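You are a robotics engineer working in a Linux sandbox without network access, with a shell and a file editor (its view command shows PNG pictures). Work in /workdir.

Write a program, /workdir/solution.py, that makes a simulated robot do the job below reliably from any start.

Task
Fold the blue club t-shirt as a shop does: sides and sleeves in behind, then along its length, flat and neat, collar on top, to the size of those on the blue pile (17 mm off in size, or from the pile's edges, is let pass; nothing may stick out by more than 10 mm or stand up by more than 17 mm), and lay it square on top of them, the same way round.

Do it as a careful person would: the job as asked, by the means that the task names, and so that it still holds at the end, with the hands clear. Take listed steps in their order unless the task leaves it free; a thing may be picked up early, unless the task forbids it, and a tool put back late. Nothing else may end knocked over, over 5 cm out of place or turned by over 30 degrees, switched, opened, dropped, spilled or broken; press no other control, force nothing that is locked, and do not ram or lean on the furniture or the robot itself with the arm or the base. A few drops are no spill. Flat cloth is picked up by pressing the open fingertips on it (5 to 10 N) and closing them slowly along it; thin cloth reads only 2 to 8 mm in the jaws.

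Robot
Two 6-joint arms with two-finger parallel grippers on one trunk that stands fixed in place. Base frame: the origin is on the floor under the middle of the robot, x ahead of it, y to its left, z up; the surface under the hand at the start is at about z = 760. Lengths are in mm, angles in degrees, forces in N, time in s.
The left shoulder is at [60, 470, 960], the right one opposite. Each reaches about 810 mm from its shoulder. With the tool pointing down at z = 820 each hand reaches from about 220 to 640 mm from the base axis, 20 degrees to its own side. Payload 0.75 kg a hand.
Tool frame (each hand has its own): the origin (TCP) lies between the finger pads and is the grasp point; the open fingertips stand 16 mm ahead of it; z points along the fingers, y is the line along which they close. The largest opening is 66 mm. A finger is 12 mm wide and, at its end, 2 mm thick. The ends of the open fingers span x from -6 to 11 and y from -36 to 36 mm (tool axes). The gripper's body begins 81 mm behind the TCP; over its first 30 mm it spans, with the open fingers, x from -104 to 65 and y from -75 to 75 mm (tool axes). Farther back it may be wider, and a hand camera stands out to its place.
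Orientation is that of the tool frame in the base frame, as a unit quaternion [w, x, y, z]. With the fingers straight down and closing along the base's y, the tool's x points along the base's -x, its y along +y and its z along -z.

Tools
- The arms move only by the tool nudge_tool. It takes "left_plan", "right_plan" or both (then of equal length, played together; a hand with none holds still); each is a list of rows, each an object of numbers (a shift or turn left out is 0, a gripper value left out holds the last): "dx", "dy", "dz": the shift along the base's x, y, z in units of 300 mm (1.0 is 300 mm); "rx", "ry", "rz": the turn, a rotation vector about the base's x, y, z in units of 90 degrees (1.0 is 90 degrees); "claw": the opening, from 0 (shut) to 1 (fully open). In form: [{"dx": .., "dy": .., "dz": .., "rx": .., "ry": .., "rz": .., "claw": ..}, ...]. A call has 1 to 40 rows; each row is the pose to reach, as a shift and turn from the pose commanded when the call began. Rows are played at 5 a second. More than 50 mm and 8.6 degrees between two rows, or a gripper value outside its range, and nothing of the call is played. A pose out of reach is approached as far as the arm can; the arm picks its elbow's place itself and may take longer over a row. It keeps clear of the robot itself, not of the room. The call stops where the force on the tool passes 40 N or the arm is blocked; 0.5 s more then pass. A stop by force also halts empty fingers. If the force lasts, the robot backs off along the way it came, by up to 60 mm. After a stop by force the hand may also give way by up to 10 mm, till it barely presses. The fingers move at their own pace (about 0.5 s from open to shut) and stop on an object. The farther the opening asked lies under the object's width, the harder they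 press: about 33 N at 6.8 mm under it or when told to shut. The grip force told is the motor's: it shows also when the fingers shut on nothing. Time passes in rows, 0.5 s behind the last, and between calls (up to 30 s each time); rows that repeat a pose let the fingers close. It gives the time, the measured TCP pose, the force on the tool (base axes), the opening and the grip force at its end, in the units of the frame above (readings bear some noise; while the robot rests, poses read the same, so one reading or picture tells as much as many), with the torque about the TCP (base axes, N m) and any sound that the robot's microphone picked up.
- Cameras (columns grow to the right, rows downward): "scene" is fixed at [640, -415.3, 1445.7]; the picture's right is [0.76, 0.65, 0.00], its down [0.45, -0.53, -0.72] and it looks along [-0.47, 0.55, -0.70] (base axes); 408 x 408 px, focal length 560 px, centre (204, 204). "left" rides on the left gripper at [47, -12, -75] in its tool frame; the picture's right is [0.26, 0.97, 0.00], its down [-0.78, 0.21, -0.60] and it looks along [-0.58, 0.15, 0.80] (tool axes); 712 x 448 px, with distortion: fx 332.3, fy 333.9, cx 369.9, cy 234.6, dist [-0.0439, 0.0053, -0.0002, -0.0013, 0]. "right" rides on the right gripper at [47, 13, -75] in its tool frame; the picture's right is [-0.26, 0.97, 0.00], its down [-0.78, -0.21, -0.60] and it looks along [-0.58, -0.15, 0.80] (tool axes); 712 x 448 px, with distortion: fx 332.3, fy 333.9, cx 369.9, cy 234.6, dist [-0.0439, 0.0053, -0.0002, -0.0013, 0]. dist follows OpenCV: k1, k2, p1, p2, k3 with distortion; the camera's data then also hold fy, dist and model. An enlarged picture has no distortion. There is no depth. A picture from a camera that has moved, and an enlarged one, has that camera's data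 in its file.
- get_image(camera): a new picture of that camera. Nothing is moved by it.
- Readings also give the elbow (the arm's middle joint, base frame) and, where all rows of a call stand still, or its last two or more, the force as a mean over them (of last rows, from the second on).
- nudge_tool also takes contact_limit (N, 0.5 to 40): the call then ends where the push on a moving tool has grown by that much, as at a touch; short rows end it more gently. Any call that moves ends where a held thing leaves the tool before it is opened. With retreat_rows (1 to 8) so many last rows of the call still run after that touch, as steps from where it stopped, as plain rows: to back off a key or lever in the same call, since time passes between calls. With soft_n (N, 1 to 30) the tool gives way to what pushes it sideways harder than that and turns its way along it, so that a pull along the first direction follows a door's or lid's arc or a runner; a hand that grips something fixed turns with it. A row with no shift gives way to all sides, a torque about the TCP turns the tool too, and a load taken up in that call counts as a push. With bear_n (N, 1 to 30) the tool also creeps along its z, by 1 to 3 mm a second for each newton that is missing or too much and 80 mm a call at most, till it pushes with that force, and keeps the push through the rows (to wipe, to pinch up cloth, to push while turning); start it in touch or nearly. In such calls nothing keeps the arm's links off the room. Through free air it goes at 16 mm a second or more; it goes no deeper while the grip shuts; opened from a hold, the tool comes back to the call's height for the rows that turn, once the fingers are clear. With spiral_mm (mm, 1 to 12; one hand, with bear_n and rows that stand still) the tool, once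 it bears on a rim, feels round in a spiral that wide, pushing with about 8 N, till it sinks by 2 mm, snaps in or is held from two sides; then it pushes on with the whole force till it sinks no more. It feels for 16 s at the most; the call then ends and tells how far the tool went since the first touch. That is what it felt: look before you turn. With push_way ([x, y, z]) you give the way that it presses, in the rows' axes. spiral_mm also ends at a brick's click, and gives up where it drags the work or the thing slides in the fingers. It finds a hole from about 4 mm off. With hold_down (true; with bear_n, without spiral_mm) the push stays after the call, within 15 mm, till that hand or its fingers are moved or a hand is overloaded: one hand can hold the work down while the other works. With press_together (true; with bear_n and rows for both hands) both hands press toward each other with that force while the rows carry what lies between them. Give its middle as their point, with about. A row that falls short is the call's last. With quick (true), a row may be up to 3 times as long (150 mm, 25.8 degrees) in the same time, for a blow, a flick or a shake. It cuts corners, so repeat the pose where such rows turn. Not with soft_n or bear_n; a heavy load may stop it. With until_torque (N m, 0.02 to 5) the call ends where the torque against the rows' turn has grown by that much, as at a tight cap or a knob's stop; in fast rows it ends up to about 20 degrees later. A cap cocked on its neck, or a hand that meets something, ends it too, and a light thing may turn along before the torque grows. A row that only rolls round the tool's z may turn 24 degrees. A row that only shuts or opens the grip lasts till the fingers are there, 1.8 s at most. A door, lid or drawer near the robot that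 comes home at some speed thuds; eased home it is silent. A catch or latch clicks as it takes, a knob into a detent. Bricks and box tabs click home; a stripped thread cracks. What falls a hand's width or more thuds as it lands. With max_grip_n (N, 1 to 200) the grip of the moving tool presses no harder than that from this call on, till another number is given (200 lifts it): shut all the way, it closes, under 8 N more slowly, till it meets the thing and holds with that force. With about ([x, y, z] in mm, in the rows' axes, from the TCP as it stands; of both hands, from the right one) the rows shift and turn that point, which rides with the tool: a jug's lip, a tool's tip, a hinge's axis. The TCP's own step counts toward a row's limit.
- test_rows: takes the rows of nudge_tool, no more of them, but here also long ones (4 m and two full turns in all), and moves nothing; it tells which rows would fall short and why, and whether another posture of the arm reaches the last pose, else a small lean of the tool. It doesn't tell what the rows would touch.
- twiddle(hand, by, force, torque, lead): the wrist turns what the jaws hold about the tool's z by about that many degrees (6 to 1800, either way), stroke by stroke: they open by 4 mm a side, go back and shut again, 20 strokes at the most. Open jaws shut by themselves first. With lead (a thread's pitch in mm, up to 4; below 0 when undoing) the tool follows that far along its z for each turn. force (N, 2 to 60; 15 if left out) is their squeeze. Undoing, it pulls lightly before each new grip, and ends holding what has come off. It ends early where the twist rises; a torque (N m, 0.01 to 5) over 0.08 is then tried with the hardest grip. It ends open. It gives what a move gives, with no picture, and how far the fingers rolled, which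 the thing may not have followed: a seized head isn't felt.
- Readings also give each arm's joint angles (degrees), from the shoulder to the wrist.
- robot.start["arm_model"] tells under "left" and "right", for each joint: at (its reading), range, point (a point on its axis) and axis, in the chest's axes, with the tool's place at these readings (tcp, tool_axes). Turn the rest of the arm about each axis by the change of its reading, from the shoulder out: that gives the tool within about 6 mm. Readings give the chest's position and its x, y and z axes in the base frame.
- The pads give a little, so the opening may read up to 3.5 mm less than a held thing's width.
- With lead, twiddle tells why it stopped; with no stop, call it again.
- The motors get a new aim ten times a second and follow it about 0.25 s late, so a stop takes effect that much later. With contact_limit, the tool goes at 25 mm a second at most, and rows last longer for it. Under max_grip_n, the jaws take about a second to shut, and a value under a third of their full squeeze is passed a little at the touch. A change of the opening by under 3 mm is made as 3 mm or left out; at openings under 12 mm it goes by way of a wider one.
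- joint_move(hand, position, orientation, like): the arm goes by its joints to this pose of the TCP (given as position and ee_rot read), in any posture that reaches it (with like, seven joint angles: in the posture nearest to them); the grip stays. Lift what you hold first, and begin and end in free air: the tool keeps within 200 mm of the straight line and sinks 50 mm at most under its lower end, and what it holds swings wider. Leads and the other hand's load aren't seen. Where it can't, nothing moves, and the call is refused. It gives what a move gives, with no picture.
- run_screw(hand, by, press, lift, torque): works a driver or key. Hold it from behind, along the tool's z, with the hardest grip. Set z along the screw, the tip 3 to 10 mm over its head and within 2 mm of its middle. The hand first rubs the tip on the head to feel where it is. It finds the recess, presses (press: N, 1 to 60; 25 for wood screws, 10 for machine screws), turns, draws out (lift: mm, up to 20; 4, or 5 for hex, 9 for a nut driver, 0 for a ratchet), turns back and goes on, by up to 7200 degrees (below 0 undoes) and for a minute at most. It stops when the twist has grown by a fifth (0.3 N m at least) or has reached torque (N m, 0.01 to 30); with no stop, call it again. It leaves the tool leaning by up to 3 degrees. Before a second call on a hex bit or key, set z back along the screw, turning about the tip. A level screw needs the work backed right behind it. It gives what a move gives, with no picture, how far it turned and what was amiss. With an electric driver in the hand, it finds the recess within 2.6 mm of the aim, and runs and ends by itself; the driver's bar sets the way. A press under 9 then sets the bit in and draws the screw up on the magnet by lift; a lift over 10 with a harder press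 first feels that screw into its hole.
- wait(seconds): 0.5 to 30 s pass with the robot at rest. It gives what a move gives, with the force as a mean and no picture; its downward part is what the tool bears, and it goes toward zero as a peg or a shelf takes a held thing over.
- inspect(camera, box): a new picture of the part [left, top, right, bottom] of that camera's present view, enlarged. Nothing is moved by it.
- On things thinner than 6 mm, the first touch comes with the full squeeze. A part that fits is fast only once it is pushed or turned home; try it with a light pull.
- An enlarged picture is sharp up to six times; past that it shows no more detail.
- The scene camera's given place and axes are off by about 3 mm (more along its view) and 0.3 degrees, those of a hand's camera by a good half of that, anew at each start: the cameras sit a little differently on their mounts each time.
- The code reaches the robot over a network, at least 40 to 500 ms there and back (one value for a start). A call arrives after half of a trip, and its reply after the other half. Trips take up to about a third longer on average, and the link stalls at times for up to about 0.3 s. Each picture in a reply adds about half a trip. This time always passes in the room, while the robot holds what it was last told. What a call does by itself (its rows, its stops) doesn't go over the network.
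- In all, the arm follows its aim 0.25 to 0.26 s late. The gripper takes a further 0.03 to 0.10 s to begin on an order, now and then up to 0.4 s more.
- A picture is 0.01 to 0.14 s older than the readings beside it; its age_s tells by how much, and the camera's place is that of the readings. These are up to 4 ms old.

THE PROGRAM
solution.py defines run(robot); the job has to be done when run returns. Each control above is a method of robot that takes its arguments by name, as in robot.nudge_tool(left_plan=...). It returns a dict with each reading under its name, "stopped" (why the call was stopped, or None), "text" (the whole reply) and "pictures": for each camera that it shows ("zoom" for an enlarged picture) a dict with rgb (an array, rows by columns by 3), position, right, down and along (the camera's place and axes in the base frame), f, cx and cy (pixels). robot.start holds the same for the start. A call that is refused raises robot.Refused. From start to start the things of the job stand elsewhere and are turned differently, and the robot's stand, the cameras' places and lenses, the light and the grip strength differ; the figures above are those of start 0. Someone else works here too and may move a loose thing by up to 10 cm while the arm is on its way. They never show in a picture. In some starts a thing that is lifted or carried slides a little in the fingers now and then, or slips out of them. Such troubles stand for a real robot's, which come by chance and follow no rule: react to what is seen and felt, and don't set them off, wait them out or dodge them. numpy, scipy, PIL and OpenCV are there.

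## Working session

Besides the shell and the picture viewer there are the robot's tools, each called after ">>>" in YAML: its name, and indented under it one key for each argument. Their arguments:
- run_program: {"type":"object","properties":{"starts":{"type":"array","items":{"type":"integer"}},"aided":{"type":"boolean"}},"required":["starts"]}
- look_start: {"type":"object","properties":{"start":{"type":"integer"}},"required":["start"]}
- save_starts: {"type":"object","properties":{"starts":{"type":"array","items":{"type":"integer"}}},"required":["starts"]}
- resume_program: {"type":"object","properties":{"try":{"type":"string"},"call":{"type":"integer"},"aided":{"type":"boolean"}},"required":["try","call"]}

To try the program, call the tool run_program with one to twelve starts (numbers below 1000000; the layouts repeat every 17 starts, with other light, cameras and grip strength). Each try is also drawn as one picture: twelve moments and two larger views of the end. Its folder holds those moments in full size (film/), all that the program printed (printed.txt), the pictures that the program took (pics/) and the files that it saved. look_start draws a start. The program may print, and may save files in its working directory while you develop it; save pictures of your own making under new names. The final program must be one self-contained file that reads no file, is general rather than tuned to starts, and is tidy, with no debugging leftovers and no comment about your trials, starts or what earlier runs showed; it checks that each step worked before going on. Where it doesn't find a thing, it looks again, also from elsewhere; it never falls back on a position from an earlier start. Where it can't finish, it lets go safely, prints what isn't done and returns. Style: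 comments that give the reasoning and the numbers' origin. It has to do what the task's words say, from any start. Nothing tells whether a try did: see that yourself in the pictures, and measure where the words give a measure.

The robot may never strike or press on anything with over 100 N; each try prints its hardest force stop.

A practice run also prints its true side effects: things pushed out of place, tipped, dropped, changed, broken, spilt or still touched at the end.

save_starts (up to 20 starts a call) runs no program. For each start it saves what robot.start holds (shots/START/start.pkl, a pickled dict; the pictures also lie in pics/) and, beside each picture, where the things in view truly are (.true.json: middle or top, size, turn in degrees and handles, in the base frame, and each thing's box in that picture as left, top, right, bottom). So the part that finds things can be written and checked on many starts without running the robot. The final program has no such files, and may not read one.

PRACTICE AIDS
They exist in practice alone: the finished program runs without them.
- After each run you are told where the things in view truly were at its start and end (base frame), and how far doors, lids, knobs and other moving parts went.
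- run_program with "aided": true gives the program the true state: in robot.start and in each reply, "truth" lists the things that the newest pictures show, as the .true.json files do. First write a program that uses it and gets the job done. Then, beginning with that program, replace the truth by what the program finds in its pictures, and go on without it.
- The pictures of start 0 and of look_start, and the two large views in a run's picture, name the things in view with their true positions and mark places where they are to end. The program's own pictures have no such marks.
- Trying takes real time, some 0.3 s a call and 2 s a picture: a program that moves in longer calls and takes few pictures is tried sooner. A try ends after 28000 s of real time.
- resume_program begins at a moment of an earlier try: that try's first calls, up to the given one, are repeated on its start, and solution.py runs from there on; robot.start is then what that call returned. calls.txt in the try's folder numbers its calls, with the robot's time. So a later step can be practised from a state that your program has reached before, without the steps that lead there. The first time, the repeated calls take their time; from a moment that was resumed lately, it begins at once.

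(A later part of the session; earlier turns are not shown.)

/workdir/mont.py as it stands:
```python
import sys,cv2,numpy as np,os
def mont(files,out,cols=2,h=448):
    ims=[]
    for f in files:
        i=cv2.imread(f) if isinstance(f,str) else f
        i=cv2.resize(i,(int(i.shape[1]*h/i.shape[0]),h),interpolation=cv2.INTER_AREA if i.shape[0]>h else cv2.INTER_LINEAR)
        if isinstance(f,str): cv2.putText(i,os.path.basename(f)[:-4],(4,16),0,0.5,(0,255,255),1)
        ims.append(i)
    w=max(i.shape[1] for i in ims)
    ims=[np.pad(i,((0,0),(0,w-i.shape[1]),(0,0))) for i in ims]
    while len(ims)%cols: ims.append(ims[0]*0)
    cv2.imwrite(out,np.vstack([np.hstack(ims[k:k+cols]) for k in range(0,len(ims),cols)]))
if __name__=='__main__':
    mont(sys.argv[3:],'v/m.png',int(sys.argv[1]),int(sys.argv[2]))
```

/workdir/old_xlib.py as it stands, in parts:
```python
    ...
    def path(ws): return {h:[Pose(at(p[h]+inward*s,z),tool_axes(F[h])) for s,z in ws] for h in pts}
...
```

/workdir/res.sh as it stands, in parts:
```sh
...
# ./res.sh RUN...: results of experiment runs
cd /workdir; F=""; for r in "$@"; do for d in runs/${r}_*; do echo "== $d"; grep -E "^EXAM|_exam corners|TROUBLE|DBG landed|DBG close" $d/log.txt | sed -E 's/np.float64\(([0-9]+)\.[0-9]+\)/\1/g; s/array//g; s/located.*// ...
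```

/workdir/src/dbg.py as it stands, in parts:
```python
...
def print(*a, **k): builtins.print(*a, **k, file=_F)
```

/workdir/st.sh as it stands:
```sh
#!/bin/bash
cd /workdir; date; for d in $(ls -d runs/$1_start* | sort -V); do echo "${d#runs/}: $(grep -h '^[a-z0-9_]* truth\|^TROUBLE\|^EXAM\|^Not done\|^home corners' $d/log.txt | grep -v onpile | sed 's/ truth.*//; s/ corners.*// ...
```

```bash
cd /workdir; ./st.sh 060
```

```text
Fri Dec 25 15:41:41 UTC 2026
060_start119: 54_line 83_line 118_open 168_turn 206_strip 239_packet 281_ready 339_exam 374_exam 407_exam TROUBLE t=407 Botched('again for practice') 425_trouble 456_off 501_line 533_line 570_open 618_turn 669_turn 728_turn 760_strip 801_packet 815_ready 878_exam home 

060_start120: 60_line 92_line 127_open 168_open 242_turn 284_turn 337_turn 368_strip 406_packet 480_ready 575_exam 613_exam 650_exam TROUBLE t=650 Botched("the shirt's edges are off the pile's by [ 4. -4. -6. 16.] mm") 669_trouble 703_off 754_line 787_line ('the fingers got no hold of the cloth') 875_trouble 942_line 975_line 1008_open ('the shirt has not come to lie flat') Not done: the shirt does not lie folded on the pile as asked (the shirt has not come to li 

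060_start121: 52_line 81_line 114_open 154_line 185_open 221_line 250_open 292_turn 337_turn 371_strip 409_packet 485_ready 540_exam TROUBLE t=540 Botched('again for practice') 557_trouble 585_off 633_line 662_line 698_open 737_line 771_open 807_line 840_open 882_turn 927_turn ('the shirt has not come to lie flat') Not done: the shirt does not lie folded on the pile as asked (the shirt has not come to li home 

060_start123: 57_line 83_line 120_open 160_line 186_open 218_open 264_turn 308_turn 362_turn 413_turn 465_turn 501_strip 539_packet 585_ready 650_exam home 

060_start125: 54_line 80_line 114_open 155_line 192_open 238_turn 265_strip 298_packet 336_ready 399_exam TROUBLE t=399 Botched('again for practice') 416_trouble 442_off 488_line 514_line 542_open 587_turn 633_turn 689_turn 738_turn 788_turn 829_strip 863_packet 876_ready 933_exam home 

060_start126: 55_line 91_line 126_open 174_turn 219_turn 268_turn 303_strip ('the sides are not folded in straight') 325_trouble ('the sides are not folded in straight') 346_trouble 383_line 416_line 449_open 496_turn 548_turn 604_turn 662_turn 700_strip 737_packet 778_ready 841_exam TROUBLE t=841 Botched("the shirt's size is off the pile's by [-2. 18.] mm") Not done: the shirt does not lie folded on the pile as asked (the shirt's size is off the  home 

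060_start129: 52_line 82_line 117_open 165_turn 207_turn 252_turn 279_strip 314_packet 351_ready 404_exam TROUBLE t=404 Botched('the shirt stands up by 21 mm') 422_trouble 453_off 501_line 527_line 554_open 599_line 635_open 682_turn 725_turn 773_turn 811_strip 848_packet 859_ready 914_exam TROUBLE t=914 Botched('the shirt stands up by 25 mm') Not done: the shirt does not lie folded on the pile as asked (the shirt stands up by 25 mm home 

060_start130: 55_line 85_line 117_open 165_turn 208_turn 253_turn 282_strip 314_packet 378_ready 436_exam TROUBLE t=436 Botched('the shirt stands up by 19 mm') 453_trouble 484_off 533_line 565_open 609_line 644_open 686_turn 729_line 769_open 813_turn 862_turn 902_strip ('the sides are not folded in straight') 923_trouble ('the sides are not folded in straight') Not done: the shirt does not lie folded on the pile as asked (the sides are not folded in  home 

060_start132: 58_line 88_line 125_open 167_open 211_line 246_open 288_turn 342_turn 374_strip 413_packet 525_ready 595_exam TROUBLE t=595 Botched('the shirt stands up by 27 mm') 615_trouble 648_off 699_line 735_line 778_open 827_line 866_open 909_line 946_open ('the shirt has not come to lie flat') Not done: the shirt does not lie folded on the pile as asked (the shirt has not come to li 

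060_start133: 51_line 82_line 119_open 161_line 196_open 238_turn 279_line 317_open 358_turn 405_turn 445_strip 482_packet 550_ready 612_exam TROUBLE t=612 Botched("the shirt's size is off the pile's by [ 6. 16.] mm") 630_trouble 662_off 708_line ('the cloth is out of 732_trouble 766_line 802_open 840_line 874_open 913_line 945_open ('the shirt has not come to lie flat') Not done: the shirt does not lie folded on the pile as asked (the shirt has not come to li home 

060_start134: 59_line 93_line 131_open 180_line 220_open 267_turn 321_turn 372_turn 429_turn 473_strip 522_packet 607_ready ('the fingers got no hold of the cloth') 730_trouble 748_ready 867_exam TROUBLE t=867 Botched('the shirt stands up by 33 mm') Not done: the shirt does not lie folded on the pile as asked (the shirt stands up by 33 mm home 

060_start135: 58_line 92_line 135_open 175_open 220_turn 266_turn 309_line 345_open 388_line 427_open 481_turn 540_turn 583_strip 627_packet 677_ready 747_exam TROUBLE t=747 Botched("the shirt's print does not lie square as the pile's does") 767_trouble 802_off 858_line 893_line 928_open ('the shirt has not come to lie flat') Not done: the shirt does not lie folded on the pile as asked (the shirt has not come to li home 
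```

```bash
cd /workdir; for d in runs/060_start*; do echo "== ${d#runs/060_} $(stat -c %y $d/log.txt | cut -c12-19) real=$(grep -o 'real=[0-9]*' $d/log.txt | cut -d= -f2 | paste -sd+ | python3 -c 'print(eval(input()))')"; grep -E "^EXAM|_exam corners|^home corners|^ACC" $d/log.txt | sed -E 's/np.float64\(([0-9]+)\.[0-9]+\)/\1/g; s/array//g; s/located.*//; s/\.0//g; s/cork[^a]*//; s/ far .*//; s/corners.*own/own/' | cut -c1-170; done; python3 mont.py 3 300 $(ls runs/060_start*/*_exam.png)
```

```text
== start119 15:35:10 real=4208
EXAM 0339_exam reach [106.  92. 126. 108.] tags [0. 0. 0. 0.] h 36 askew -2.9
0339_exam own [[91, 15], [70, -87], [10, 21], [-2, -39]] neck [94.4 -0.9] top 33
EXAM 0374_exam reach [106.  92. 124. 108.] tags [0. 0. 0. 0.] h 36 askew -2.9
0374_exam own [[91, 15], [70, -87], [10, 21], [-1, -39]] neck [94.4 -0.9] top 33
EXAM 0407_exam reach [102.  94. 122.  94.] tags [0. 0. 0. 0.] h 36 askew 0.1
0407_exam own [[91, 20], [71, -80], [10, 25], [-1, -35]] neck [93.7  6. ] top 32
ACCEPTED t=407
EXAM 0878_exam reach [106.  92. 120. 106.] tags [0. 0. 0. 2.] h 38 askew -0.4
0878_exam own [[99, 32], [73, -97], [11, 35], [25, -28]] neck [93.6 12.1] top 38
ACCEPTED t=878
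home own [[104, 34], [80, -97], [16, 35], [31, -27]] neck [98. 14.] top 38
== start120 15:35:38 real=4193
EXAM 0575_exam reach [116.  90. 110. 110.] tags [0. 0. 0. 2.] h 36 askew 0.8
0575_exam own [[87, 32], [76, -72], [29, 20], [54, 31]] neck [114.1   7. ] top 35
EXAM 0613_exam reach [116.  90. 110. 110.] tags [0. 0. 0. 6.] h 38 askew 0.8
0613_exam own [[87, 31], [74, -70], [29, 19], [54, 31]] neck [114.1   7. ] top 38
EXAM 0650_exam reach [116.  90. 108. 110.] tags [0. 0. 0. 6.] h 38 askew 0.9
0650_exam own [[87, 31], [74, -70], [29, 20], [54, 31]] neck [114.1   7. ] top 38
== start121 15:38:10 real=4413
EXAM 0540_exam reach [108.  92. 112.  96.] tags [2. 2. 0. 2.] h 36 askew -0.8
0540_exam own [[81, 14], [83, -64], [36, 3], [53, 16]] neck [99.9  9.1] top 37
ACCEPTED t=540
home own [[-114, -386], [-393, -275], [-505, -625], [-165, -716]] neck [-426.6 -710.8] top -12
== start123 15:28:33 real=3929
EXAM 0650_exam reach [124.  96. 108.  88.] tags [2. 0. 0. 0.] h 36 askew -1.8
0650_exam own [[88, 48], [94, -40], [41, 38], [55, -2]] neck [111.9   6. ] top 36
ACCEPTED t=650
home own [[88, 48], [94, -38], [42, 38], [56, -0]] neck [113.1   6.6] top 36
== start125 15:39:38 real=4451
EXAM 0399_exam reach [118.  98. 116.  92.] tags [2. 2. 0. 2.] h 36 askew 1.9
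0399_exam own [[82, 44], [100, -51], [33, 50], [47, 14]] neck [104.2  -3.4] top 36
ACCEPTED t=399
EXAM 0933_exam reach [116.  92. 116. 100.] tags [4. 0. 2. 2.] h 38 askew -2.7
0933_exam own [[76, 21], [64, -39], [3, 35], [43, -6]] neck [104.    0.6] top 38
ACCEPTED t=933
home own [[76, 25], [64, -34], [3, 40], [43, -2]] neck [104.1   5.2] top 38
== start126 15:34:38 real=4224
EXAM 0841_exam reach [112.  98. 112. 108.] tags [2. 0. 2. 0.] h 34 askew -1
0841_exam own [[75, 45], [71, -104], [40, 26], [63, 38]] neck [111.2  10.1] top 37
home own [[79, 46], [76, -103], [44, 27], [67, 39]] neck [115.7  11.2] top 37
== start129 15:40:30 real=4548
EXAM 0404_exam reach [104.  88. 120. 100.] tags [4. 4. 0. 0.] h 42 askew 3.3
0404_exam own [[78, 43], [81, -59], [36, 29], [57, 2]] neck [90.1  2.9] top 39
EXAM 0914_exam reach [112.  92. 114. 102.] tags [2. 2. 4. 0.] h 46 askew 4.3
0914_exam own [[82, 37], [85, -83], [46, 3], [43, -14]] neck [97.1 14.5] top 45
home own [[82, 41], [84, -77], [46, 7], [43, -9]] neck [99.4 19.5] top 45
== start130 15:35:05 real=4171
EXAM 0436_exam reach [110.  88. 112. 104.] tags [4. 2. 0. 0.] h 40 askew -0.4
0436_exam own [[99, 45], [75, -84], [21, 7], [23, -21]] neck [98.6  8.9] top 40
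home own [[-187, -321], [-156, -344], [-260, -624], [-228, -685]] neck [-233.6 -736.3] top -3
== start132 15:31:24 real=3970
EXAM 0595_exam reach [112.  90. 120. 104.] tags [4. 0. 2. 2.] h 48 askew -2.7
0595_exam own [[86, 54], [54, -51], [15, 32], [61, 38]] neck [97.1  0.1] top 48
== start133 15:36:51 real=4302
EXAM 0612_exam reach [122. 102. 110. 102.] tags [0. 0. 0. 2.] h 34 askew 2.5
0612_exam own [[82, 41], [63, -77], [32, 10], [67, 24]] neck [116.6  39.1] top 35
home own [[-230, -228], [-51, -412], [-202, -699], [94, -324]] neck [  14.6 -577.8] top -7
== start134 15:35:00 real=4143
EXAM 0867_exam reach [128.  90. 122. 114.] tags [0. 0. 0. 2.] h 54 askew -3.5
0867_exam own [[71, 49], [33, -83], [6, 15], [74, -17]] neck [114.4 -35.1] top 53
home own [[75, 54], [37, -76], [10, 19], [77, -12]] neck [118.1 -28.9] top 53
== start135 15:37:02 real=4324
EXAM 0747_exam reach [112.  96. 116. 102.] tags [0. 0. 0. 0.] h 44 askew 11
0747_exam own [[83, 34], [55, -17], [23, 46], [47, 43]] neck [104.   26.5] top 45
home own [[-96, -287], [109, -419], [71, -707], [-98, -308]] neck [  71.6 -473.6] top 16
```

View /workdir/v/m.png

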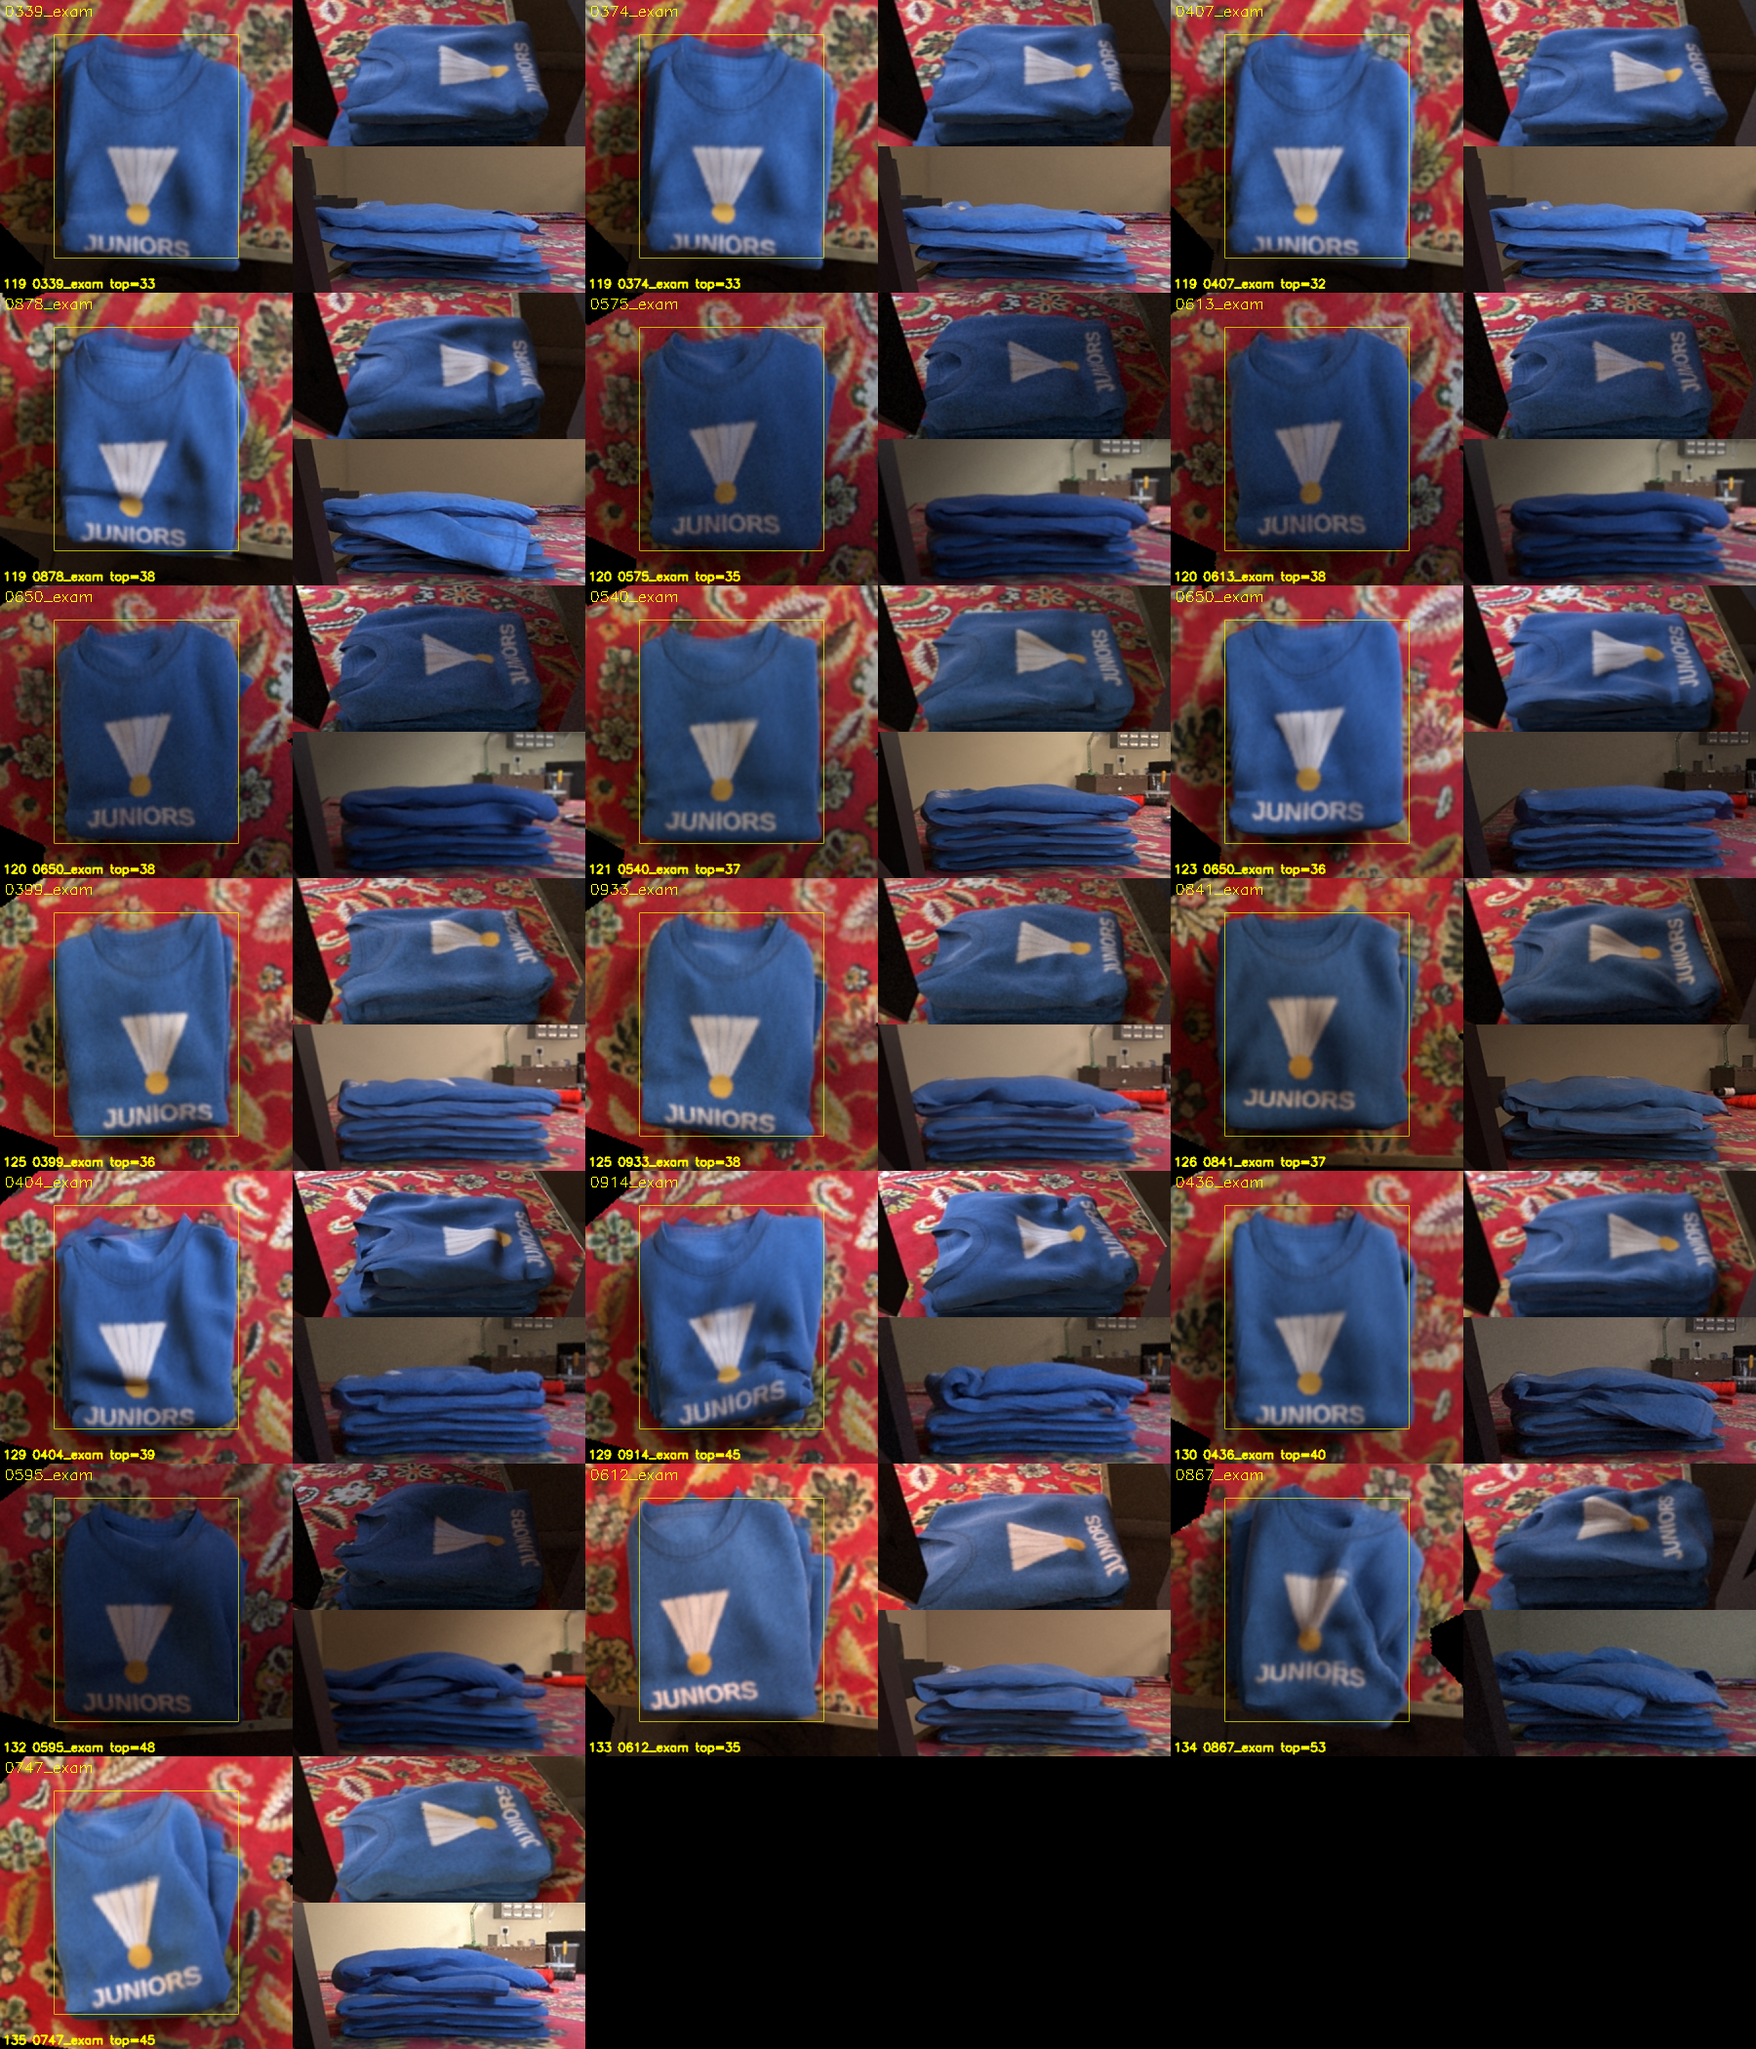

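```bash
cd /workdir; python3 - <<'E'
import glob,os,re,time
t0=min(os.path.getmtime(f) for f in glob.glob('runs/060_start*/pics/000*'))
print(time.strftime('%H:%M:%S',time.gmtime(t0)))
for d in sorted(glob.glob('runs/060_start*')):
    L=[(int(os.path.basename(f)[:4]),(os.path.getmtime(f)-t0)/60) for f in sorted(glob.glob(d+'/0*.views'))]
    import numpy as np
    a=np.array(L); print(d[-3:],[round(float(np.interp(t,a[:,0],a[:,1]))) for t in range(100,int(a[-1,0]),100)],L[-1][0],round(L[-1][1]))
E
nproc; uptime; for s in 134 120 133; do echo == $s; grep -E "stopped|TROUBLE|DBG pinch|DBG moved" runs/060_start$s/log.txt | sed -E 's/array//g; s/np.float64//g' | cut -c1-210 | tail -n 22; done
```

```text
00:00:00
119 [29970144, 29970156, 29970165, 29970174, 29970184, 29970195, 29970202, 29970209] 878 29970214
120 [29970144, 29970154, 29970166, 29970178, 29970183, 29970193, 29970199, 29970207, 29970211] 975 29970214
121 [29970145, 29970156, 29970169, 29970182, 29970187, 29970197, 29970205, 29970211, 29970216] 927 29970217
123 [29970145, 29970160, 29970172, 29970184, 29970195, 29970202] 650 29970207
125 [29970144, 29970154, 29970167, 29970177, 29970187, 29970196, 29970204, 29970211, 29970216] 933 29970218
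126 [29970144, 29970156, 29970168, 29970176, 29970188, 29970197, 29970205, 29970211] 841 29970214
129 [29970145, 29970158, 29970172, 29970182, 29970193, 29970201, 29970208, 29970214, 29970219] 914 29970220
130 [29970145, 29970156, 29970167, 29970173, 29970184, 29970193, 29970200, 29970207, 29970213] 923 29970214
132 [29970144, 29970152, 29970163, 29970174, 29970178, 29970186, 29970196, 29970203, 29970209] 946 29970211
133 [29970146, 29970156, 29970166, 29970177, 29970187, 29970194, 29970202, 29970208, 29970214] 945 29970216
134 [29970144, 29970155, 29970167, 29970179, 29970192, 29970196, 29970202, 29970207] 867 29970211
135 [29970145, 29970155, 29970165, 29970175, 29970185, 29970195, 29970201, 29970209, 29970215] 928 29970216
2
 15:43:24 up 21:15,  0 users,  load average: 0.55, 0.56, 0.85
== 134
DBG pinch {'right': (([2.1, 2.3, 5.5]), 3.8, 39, 32)}
DBG pinch {'left': (([0.4, 0.5, 1.6]), 2.3, -80, 16), 'right': (([-0.2, -1.3,  0.9]), 3.0, -56, 0)}
DBG pinch {'left': (([-1.5, -0.2,  0.3]), 1.5, -43, 0), 'right': (([ 1.6, -0.5,  5.6]), 3.8, -4, 36)}
DBG pinch {'left': (([ 0.6, -3. ,  6.4]), 2.3, -59, 36), 'right': (([-0.8, -1.9,  4.2]), 4.2, -49, 28)}
DBG pinch {'left': (([ 3.5, -5.1,  8.3]), 3.0, -63, 48), 'right': (([ 2.7, -0.2,  1.6]), 4.2, -54, 0)}
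DBG pinch {'left': (([0.3, 0.8, 4.9]), 2.3, -73, 28), 'right': (([ 2.8, -0.7,  5.3]), 4.2, -39, 36)}
DBG pinch {'left': (([ 1.3, -1.6,  8.3]), 3.0, -58, 52), 'right': (([1. , 2.8, 4.9]), 2.3, 82, 32)}
DBG pinch {'left': (([-1.3, -4.8,  4.9]), 1.9, 169, 36), 'right': (([2.3, 1.5, 6.2]), 3.8, 59, 16)}
DBG pinch {'left': (([ 2.4, -3.2,  9.4]), 4.2, 3, 53), 'right': (([ 8.9, -2.7,  7.2]), 5.3, 5, 25)}
   #226 t=659.5 real=20 n=1  l:[382.9, 3.6, 780.3] w=24.7 F=[1.6, -3.1, -1.3] r:[522.2, -26.6, 779.8] w=5.3 F=[11.2, 13.4, 0.4] stops so far: 1, the hardest at 40 N | stopped in row 1 (left hand): the force on 
DBG pinch {'left': (([ 3.2, -2.5,  9.2]), 24.7, 2, 53), 'right': (([ 7.2, -1.2,  5.6]), 5.3, 4, 25)}
   #240 t=694.1 real=17 n=1  l:[380.2, 0.3, 781.0] w=43.7 F=[0.4, -3.6, -1.3] r:[519.1, -26.6, 781.0] w=6.1 F=[7.4, 10.0, 1.2] stops so far: 2, the hardest at 40 N | stopped in row 1 (left hand): the force on t
DBG pinch {'left': (([-0.4, -4.5, 10.7]), 43.7, 6, 52), 'right': (([2.3, 0.4, 6.6]), 6.1, 3, 25)}
TROUBLE t=705 Trouble('the fingers got no hold of the cloth')
   #271 t=767.3 real=15 n=1  l:[385.9, 8.5, 780.7] w=34.6 F=[3.0, -5.3, -2.0] r:[524.8, -21.1, 780.7] w=5.7 F=[11.6, 11.1, 0.1] stops so far: 3, the hardest at 40 N | stopped in row 1 (left hand): the force on 
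DBG pinch {'left': (([ 2.1, -5.2,  9.8]), 34.6, 1, 53), 'right': (([ 4.5, -0.2,  4.8]), 5.7, 22, 18)}
   #285 t=793.8 real=15 n=1  l:[388.6, 12.6, 781.5] w=35.7 F=[2.5, -4.0, -1.6] r:[518.9, -24.5, 781.1] w=9.9 F=[-5.0, -5.0, 2.3] stops so far: 4, the hardest at 40 N | stopped in row 1 (left hand): the force on
DBG pinch {'left': (([ 1.5, -1.4, 10.4]), 35.7, -5, 54), 'right': (([ 0.5, -1.8,  5.5]), 9.9, 17, 19)}
DBG pinch {'left': (([ 3. , -5.6,  9.8]), 3.0, -1, 53), 'right': (([2.5, 7.5, 4.4]), 7.2, 26, 17)}
TROUBLE t=867 Botched('the shirt stands up by 33 mm')
   #326 t=888.6 real=16 n=10  l:[370.3, 181.7, 791.4] w=65.7 F=[-1.1, 1.4, 0.1] stops so far: 5, the hardest at 40 N | stopped in row 5 (left hand): the force on the tool passed its limit at 40 N (the readings 
   #327 t=890.1 real=8 n=5  l:[370.7, 182.2, 791.7] w=66.1 F=[-1.9, 1.5, 4.1] stops so far: 6, the hardest at 46 N | stopped in row 3 (left hand): the force on the tool passed its limit at 46 N (the readings ar
== 120
DBG pinch {'left': (([-3.1, -1.1,  0.5]), 4.6, -43, 0), 'right': (([2.8, 1.1, 1.9]), 0.0, -8, 0)}
DBG pinch {'left': (([-4.5, -2.3,  0.6]), 3.0, -43, 0), 'right': (([ 1.5,  1.4, -0.5]), 4.4, -8, 0)}
DBG pinch {'left': (([ 1.2, -4.3,  3.1]), 4.6, -83, 0), 'right': (([-0.4, -0.7,  0.1]), 2.5, -49, 0)}
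DBG pinch {'left': (([ 0.1, -0.9,  3.4]), 2.3, -83, 12), 'right': (([-1. , -1.2, -0.2]), 3.0, -49, 0)}
DBG pinch {'left': (([ 1. , -1.6,  7.1]), 2.3, -77, 44), 'right': (([1.7, 1.1, 0.1]), 1.8, 88, 8)}
DBG pinch {'left': (([ 0.4, -3.5,  5.5]), 2.5, -179, 24), 'right': (([ 2.3, -2.1,  2. ]), 2.1, 1, 16)}
DBG pinch {'left': (([ 0.6, -5.9,  8. ]), 5.5, 1, 33), 'right': (([ 3.9,  2.4, -0.9]), 1.6, 5, 15)}
DBG pinch {'left': (([ 2.8, -6.1,  7.6]), 6.7, 4, 33), 'right': (([9.6, 0. , 6.4]), 6.9, 2, 13)}
TROUBLE t=650 Botched("the shirt's edges are off the pile's by [ 4. -4. -6. 16.] mm")
DBG pinch {'right': (([2.2, 2.8, 9.8]), 5.5, 59, 32)}
DBG pinch {'right': (([ 2. , -0.9,  3.3]), 7.6, -92, 0)}
DBG pinch {'right': (([1.4, 3. , 2.1]), 3.9, 126, 0)}
DBG pinch {'left': (([ 0.2, -1.1,  2.1]), 1.8, -105, 0), 'right': (([-0.2, -1.7,  0.9]), 0.0, 66, 0)}
DBG pinch {'left': (([ 1.8,  3.6, -0.2]), 1.4, -89, 0), 'right': (([ 0.2,  0.1, -0.4]), 0.0, 76, 0)}
DBG pinch {'left': (([ 3.2,  1.1, -0. ]), 1.4, -80, 0), 'right': (([-0.5, -0.8, -2.6]), 0.0, 76, 0)}
TROUBLE t=854 Trouble('the fingers got no hold of the cloth')
DBG pinch {'right': (([ 1.1, -0.2,  2. ]), 0.0, 82, 0)}
DBG pinch {'right': (([-1. ,  0.2, -2. ]), 0.0, 60, 0)}
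DBG pinch {'right': (([ 5.8, -0.1,  2.3]), 3.9, 39, 0)}
DBG pinch {'right': (([1.4, 1.6, 0.7]), 2.3, 101, 0)}
DBG pinch {'left': (([-1.3, -1.3,  0.9]), 1.6, -69, 0), 'right': (([-1.3, -0.4,  1. ]), 3.2, -56, 0)}
TROUBLE t=1008 Trouble('the shirt has not come to lie flat')
== 133
DBG pinch {'left': (([0.4, 0. , 2.2]), 3.4, -96, 28), 'right': (([ 2. , -0.1,  1.4]), 3.2, -83, 0)}
DBG pinch {'right': (([-2. ,  1.9,  3.5]), 4.2, 32, 24)}
DBG pinch {'left': (([ 0.5, -1.3,  2.1]), 3.9, -93, 12), 'right': (([-3.4,  0.4, -0.4]), 3.7, -61, 0)}
DBG pinch {'left': (([-0.3,  0.6,  0.3]), 3.6, -43, 0), 'right': (([ 2.1, -0.6,  3.7]), 2.7, -8, 16)}
DBG pinch {'right': (([1.3, 0.2, 2.4]), 4.8, -61, 4)}
DBG pinch {'left': (([2. , 0.5, 1.4]), 2.6, -68, 0), 'right': (([-1.5, -0.3,  2.7]), 3.2, -91, 0)}
DBG pinch {'left': (([-0. ,  1. ,  1.3]), 2.9, -44, 0), 'right': (([4.9, 0. , 3.3]), 4.9, -10, 20)}
DBG pinch {'left': (([-0.2, -3.7,  4.3]), 4.1, -45, 32), 'right': (([1.2, 1.9, 1.8]), 4.1, -60, 0)}
DBG pinch {'left': (([ 1.8, -1. ,  5.2]), 2.4, -82, 44), 'right': (([0.9, 1.7, 1.4]), 2.6, 88, 0)}
DBG pinch {'left': (([ 2. , -2.3,  6.9]), 2.4, 1, 48), 'right': (([2.3, 1.5, 4. ]), 2.4, 1, 12)}
DBG pinch {'left': (([ 2.9, -5. ,  5.9]), 8.2, -1, 26), 'right': (([7.7, 5.8, 7.6]), 7.0, -3, 11)}
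TROUBLE t=612 Botched("the shirt's size is off the pile's by [ 6. 16.] mm")
DBG pinch {'right': (([ 2.3,  4.9, 11.5]), 6.8, 61, 32)}
DBG pinch {'right': (([0.4, 1.1, 1.9]), 3.2, 79, 0)}
TROUBLE t=708 Trouble('the cloth is out of reach')
DBG pinch {'right': (([0.4, 0.1, 2.5]), 3.4, 80, 0)}
DBG pinch {'left': (([3.7, 2.3, 2.8]), 4.1, -77, 16), 'right': (([-1.4, -0.4,  0.2]), 3.1, -60, 0)}
DBG pinch {'right': (([-0.8, -0.5,  1.8]), 4.2, -2, 0)}
DBG pinch {'left': (([ 0.5, -1.9,  2.4]), 3.7, -107, 12), 'right': (([0.3, 0.5, 2. ]), 1.9, -82, 0)}
DBG pinch {'right': (([-2. , -0.6,  1.4]), 4.8, -44, 0)}
DBG pinch {'left': (([-1.2, -3.1,  3.9]), 3.7, -89, 32), 'right': (([-4.6,  0.1, -0.3]), 3.2, -78, 0)}
TROUBLE t=945 Trouble('the shirt has not come to lie flat')
```

```bash
cd /workdir; python3 mont.py 5 270 runs/060_start120/{0703_off,0754_line,0787_line,0875_trouble,0942_line}.png runs/060_start121/{0698_open,0737_line,0771_open,0807_line,0840_open}.png runs/060_start132/{0778_open,0827_line,0866_open,0909_line,0946_open}.png runs/060_start133/{0802_open,0840_line,0874_open,0913_line,0945_open}.png runs/060_start130/{0862_turn,0902_strip}.png runs/060_start126/{0268_turn,0303_strip}.png runs/060_start134/0607_ready.png; for s in 126 123 125; do echo == $s; grep -E "DBG half|DBG corner|DBG strip" runs/060_start$s/log.txt | sed -E 's/array//g' | cut -c1-120 | uniq | head -24; done; grep -h "DBG strip" runs/060_start130/log.txt | tail -1
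```

```text
== 126
DBG half 4.6 False [343.8 -20.7] 282 [ 45.8 100.1] 5
DBG corner [([ 2.2, -5.4])]
DBG half 3.9 False [394.9  -6.9] 272 [86.9 97.8] 6
DBG corner [([-7.8, -2.8])]
DBG half 3.9 False [394.9  -6.9] 272 [86.9 97.8] 6
DBG corner [([-7.8, -2.8])]
DBG strip [376.4   2.1] 275 widths [127.5 138.  150.5 163.5 168.  168.  160.5] hem [-3.5 -2.5 -1.5  1.   5. ] collar [40
DBG strip [376.7   2.2] 275 widths [128.  139.5 151.  163.5 167.  169.5 162. ] hem [-2. -4. -1.  1.  4.] collar [405.5 4
DBG half 4.1 False [385.1  20.5] 272 [83.8 84.4] 15
DBG corner [([6.8, 2. ])]
DBG half 4.0 False [384.5   9.1] 268 [81.  69.3] 12
DBG corner [([18.4,  2.3])]
DBG half 4.0 False [384.5   9.1] 268 [81.  69.3] 12
DBG corner [([18.4,  2.3])]
DBG strip [387.2  11.9] 271 widths [152.5 169.  191.5 196.  193.  182.5 165. ] hem [-6.5 -1.   2.5  3.  13. ] collar [39
== 123
DBG half 3.8 False [358.6   3.4] 281 [ 69.8 109.2] 9
DBG corner [([ 3.7, -4.3])]
DBG half 5.5 False [398.9 -13.2] 271 [93.4 92.4] 8
DBG corner [([-8.3, -1. ])]
DBG half 4.3 False [393.8  -4.5] 271 [87.  92.9] 5
DBG corner [([ 3.8, -0.6])]
DBG half 4.3 False [393.8  -4.5] 271 [87.  92.9] 5
DBG corner [([ 3.8, -0.6])]
DBG strip [396.2   1.7] 271 widths [158.5 167.5 172.  178.  179.  179.5 179.5] hem [-7.5 -1.  -0.5 -3.  -3.5] collar [40
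== 125
DBG half 1.8 False [400.2  -2.1] 272 [95.5 96.6] 5
DBG corner [([ 0.3, -3.9])]
DBG half 1.8 False [400.2  -2.1] 272 [95.5 96.6] 5
DBG corner [([ 0.3, -3.9])]
DBG strip [395.6   0.3] 273 widths [156.  167.5 169.5 170.5 167.5 164.5 163.5] hem [-6.5 -3.5 -4.5 -6.  -5. ] collar [40
DBG half 5.4 False [391.1  52.7] 270 [79.9 79.3] 12
DBG corner [([12.2, -0.9])]
DBG half 3.7 False [401.1   4.9] 268 [86.6 79.3] 5
DBG corner [([9.1, 1.7])]
DBG half 3.7 False [401.1   4.9] 268 [86.6 79.3] 5
DBG corner [([9.1, 1.7])]
DBG strip [387.9   6.6] 273 widths [139.  152.5 166.  176.5 177.  178.5 176.5] hem [-11.   -4.5  -6.   -4.   -1. ] colla
DBG strip [375.6  -3.7] 276 widths [133.  140.  144.5 162.5 164.  173.  171.5] hem [ 3.  -6.  -1.  -4.  -0.5] collar [404.5 418.  418.5 414.5 414.5 413.5 415.  419.5 429.  418.5 411. ]
```

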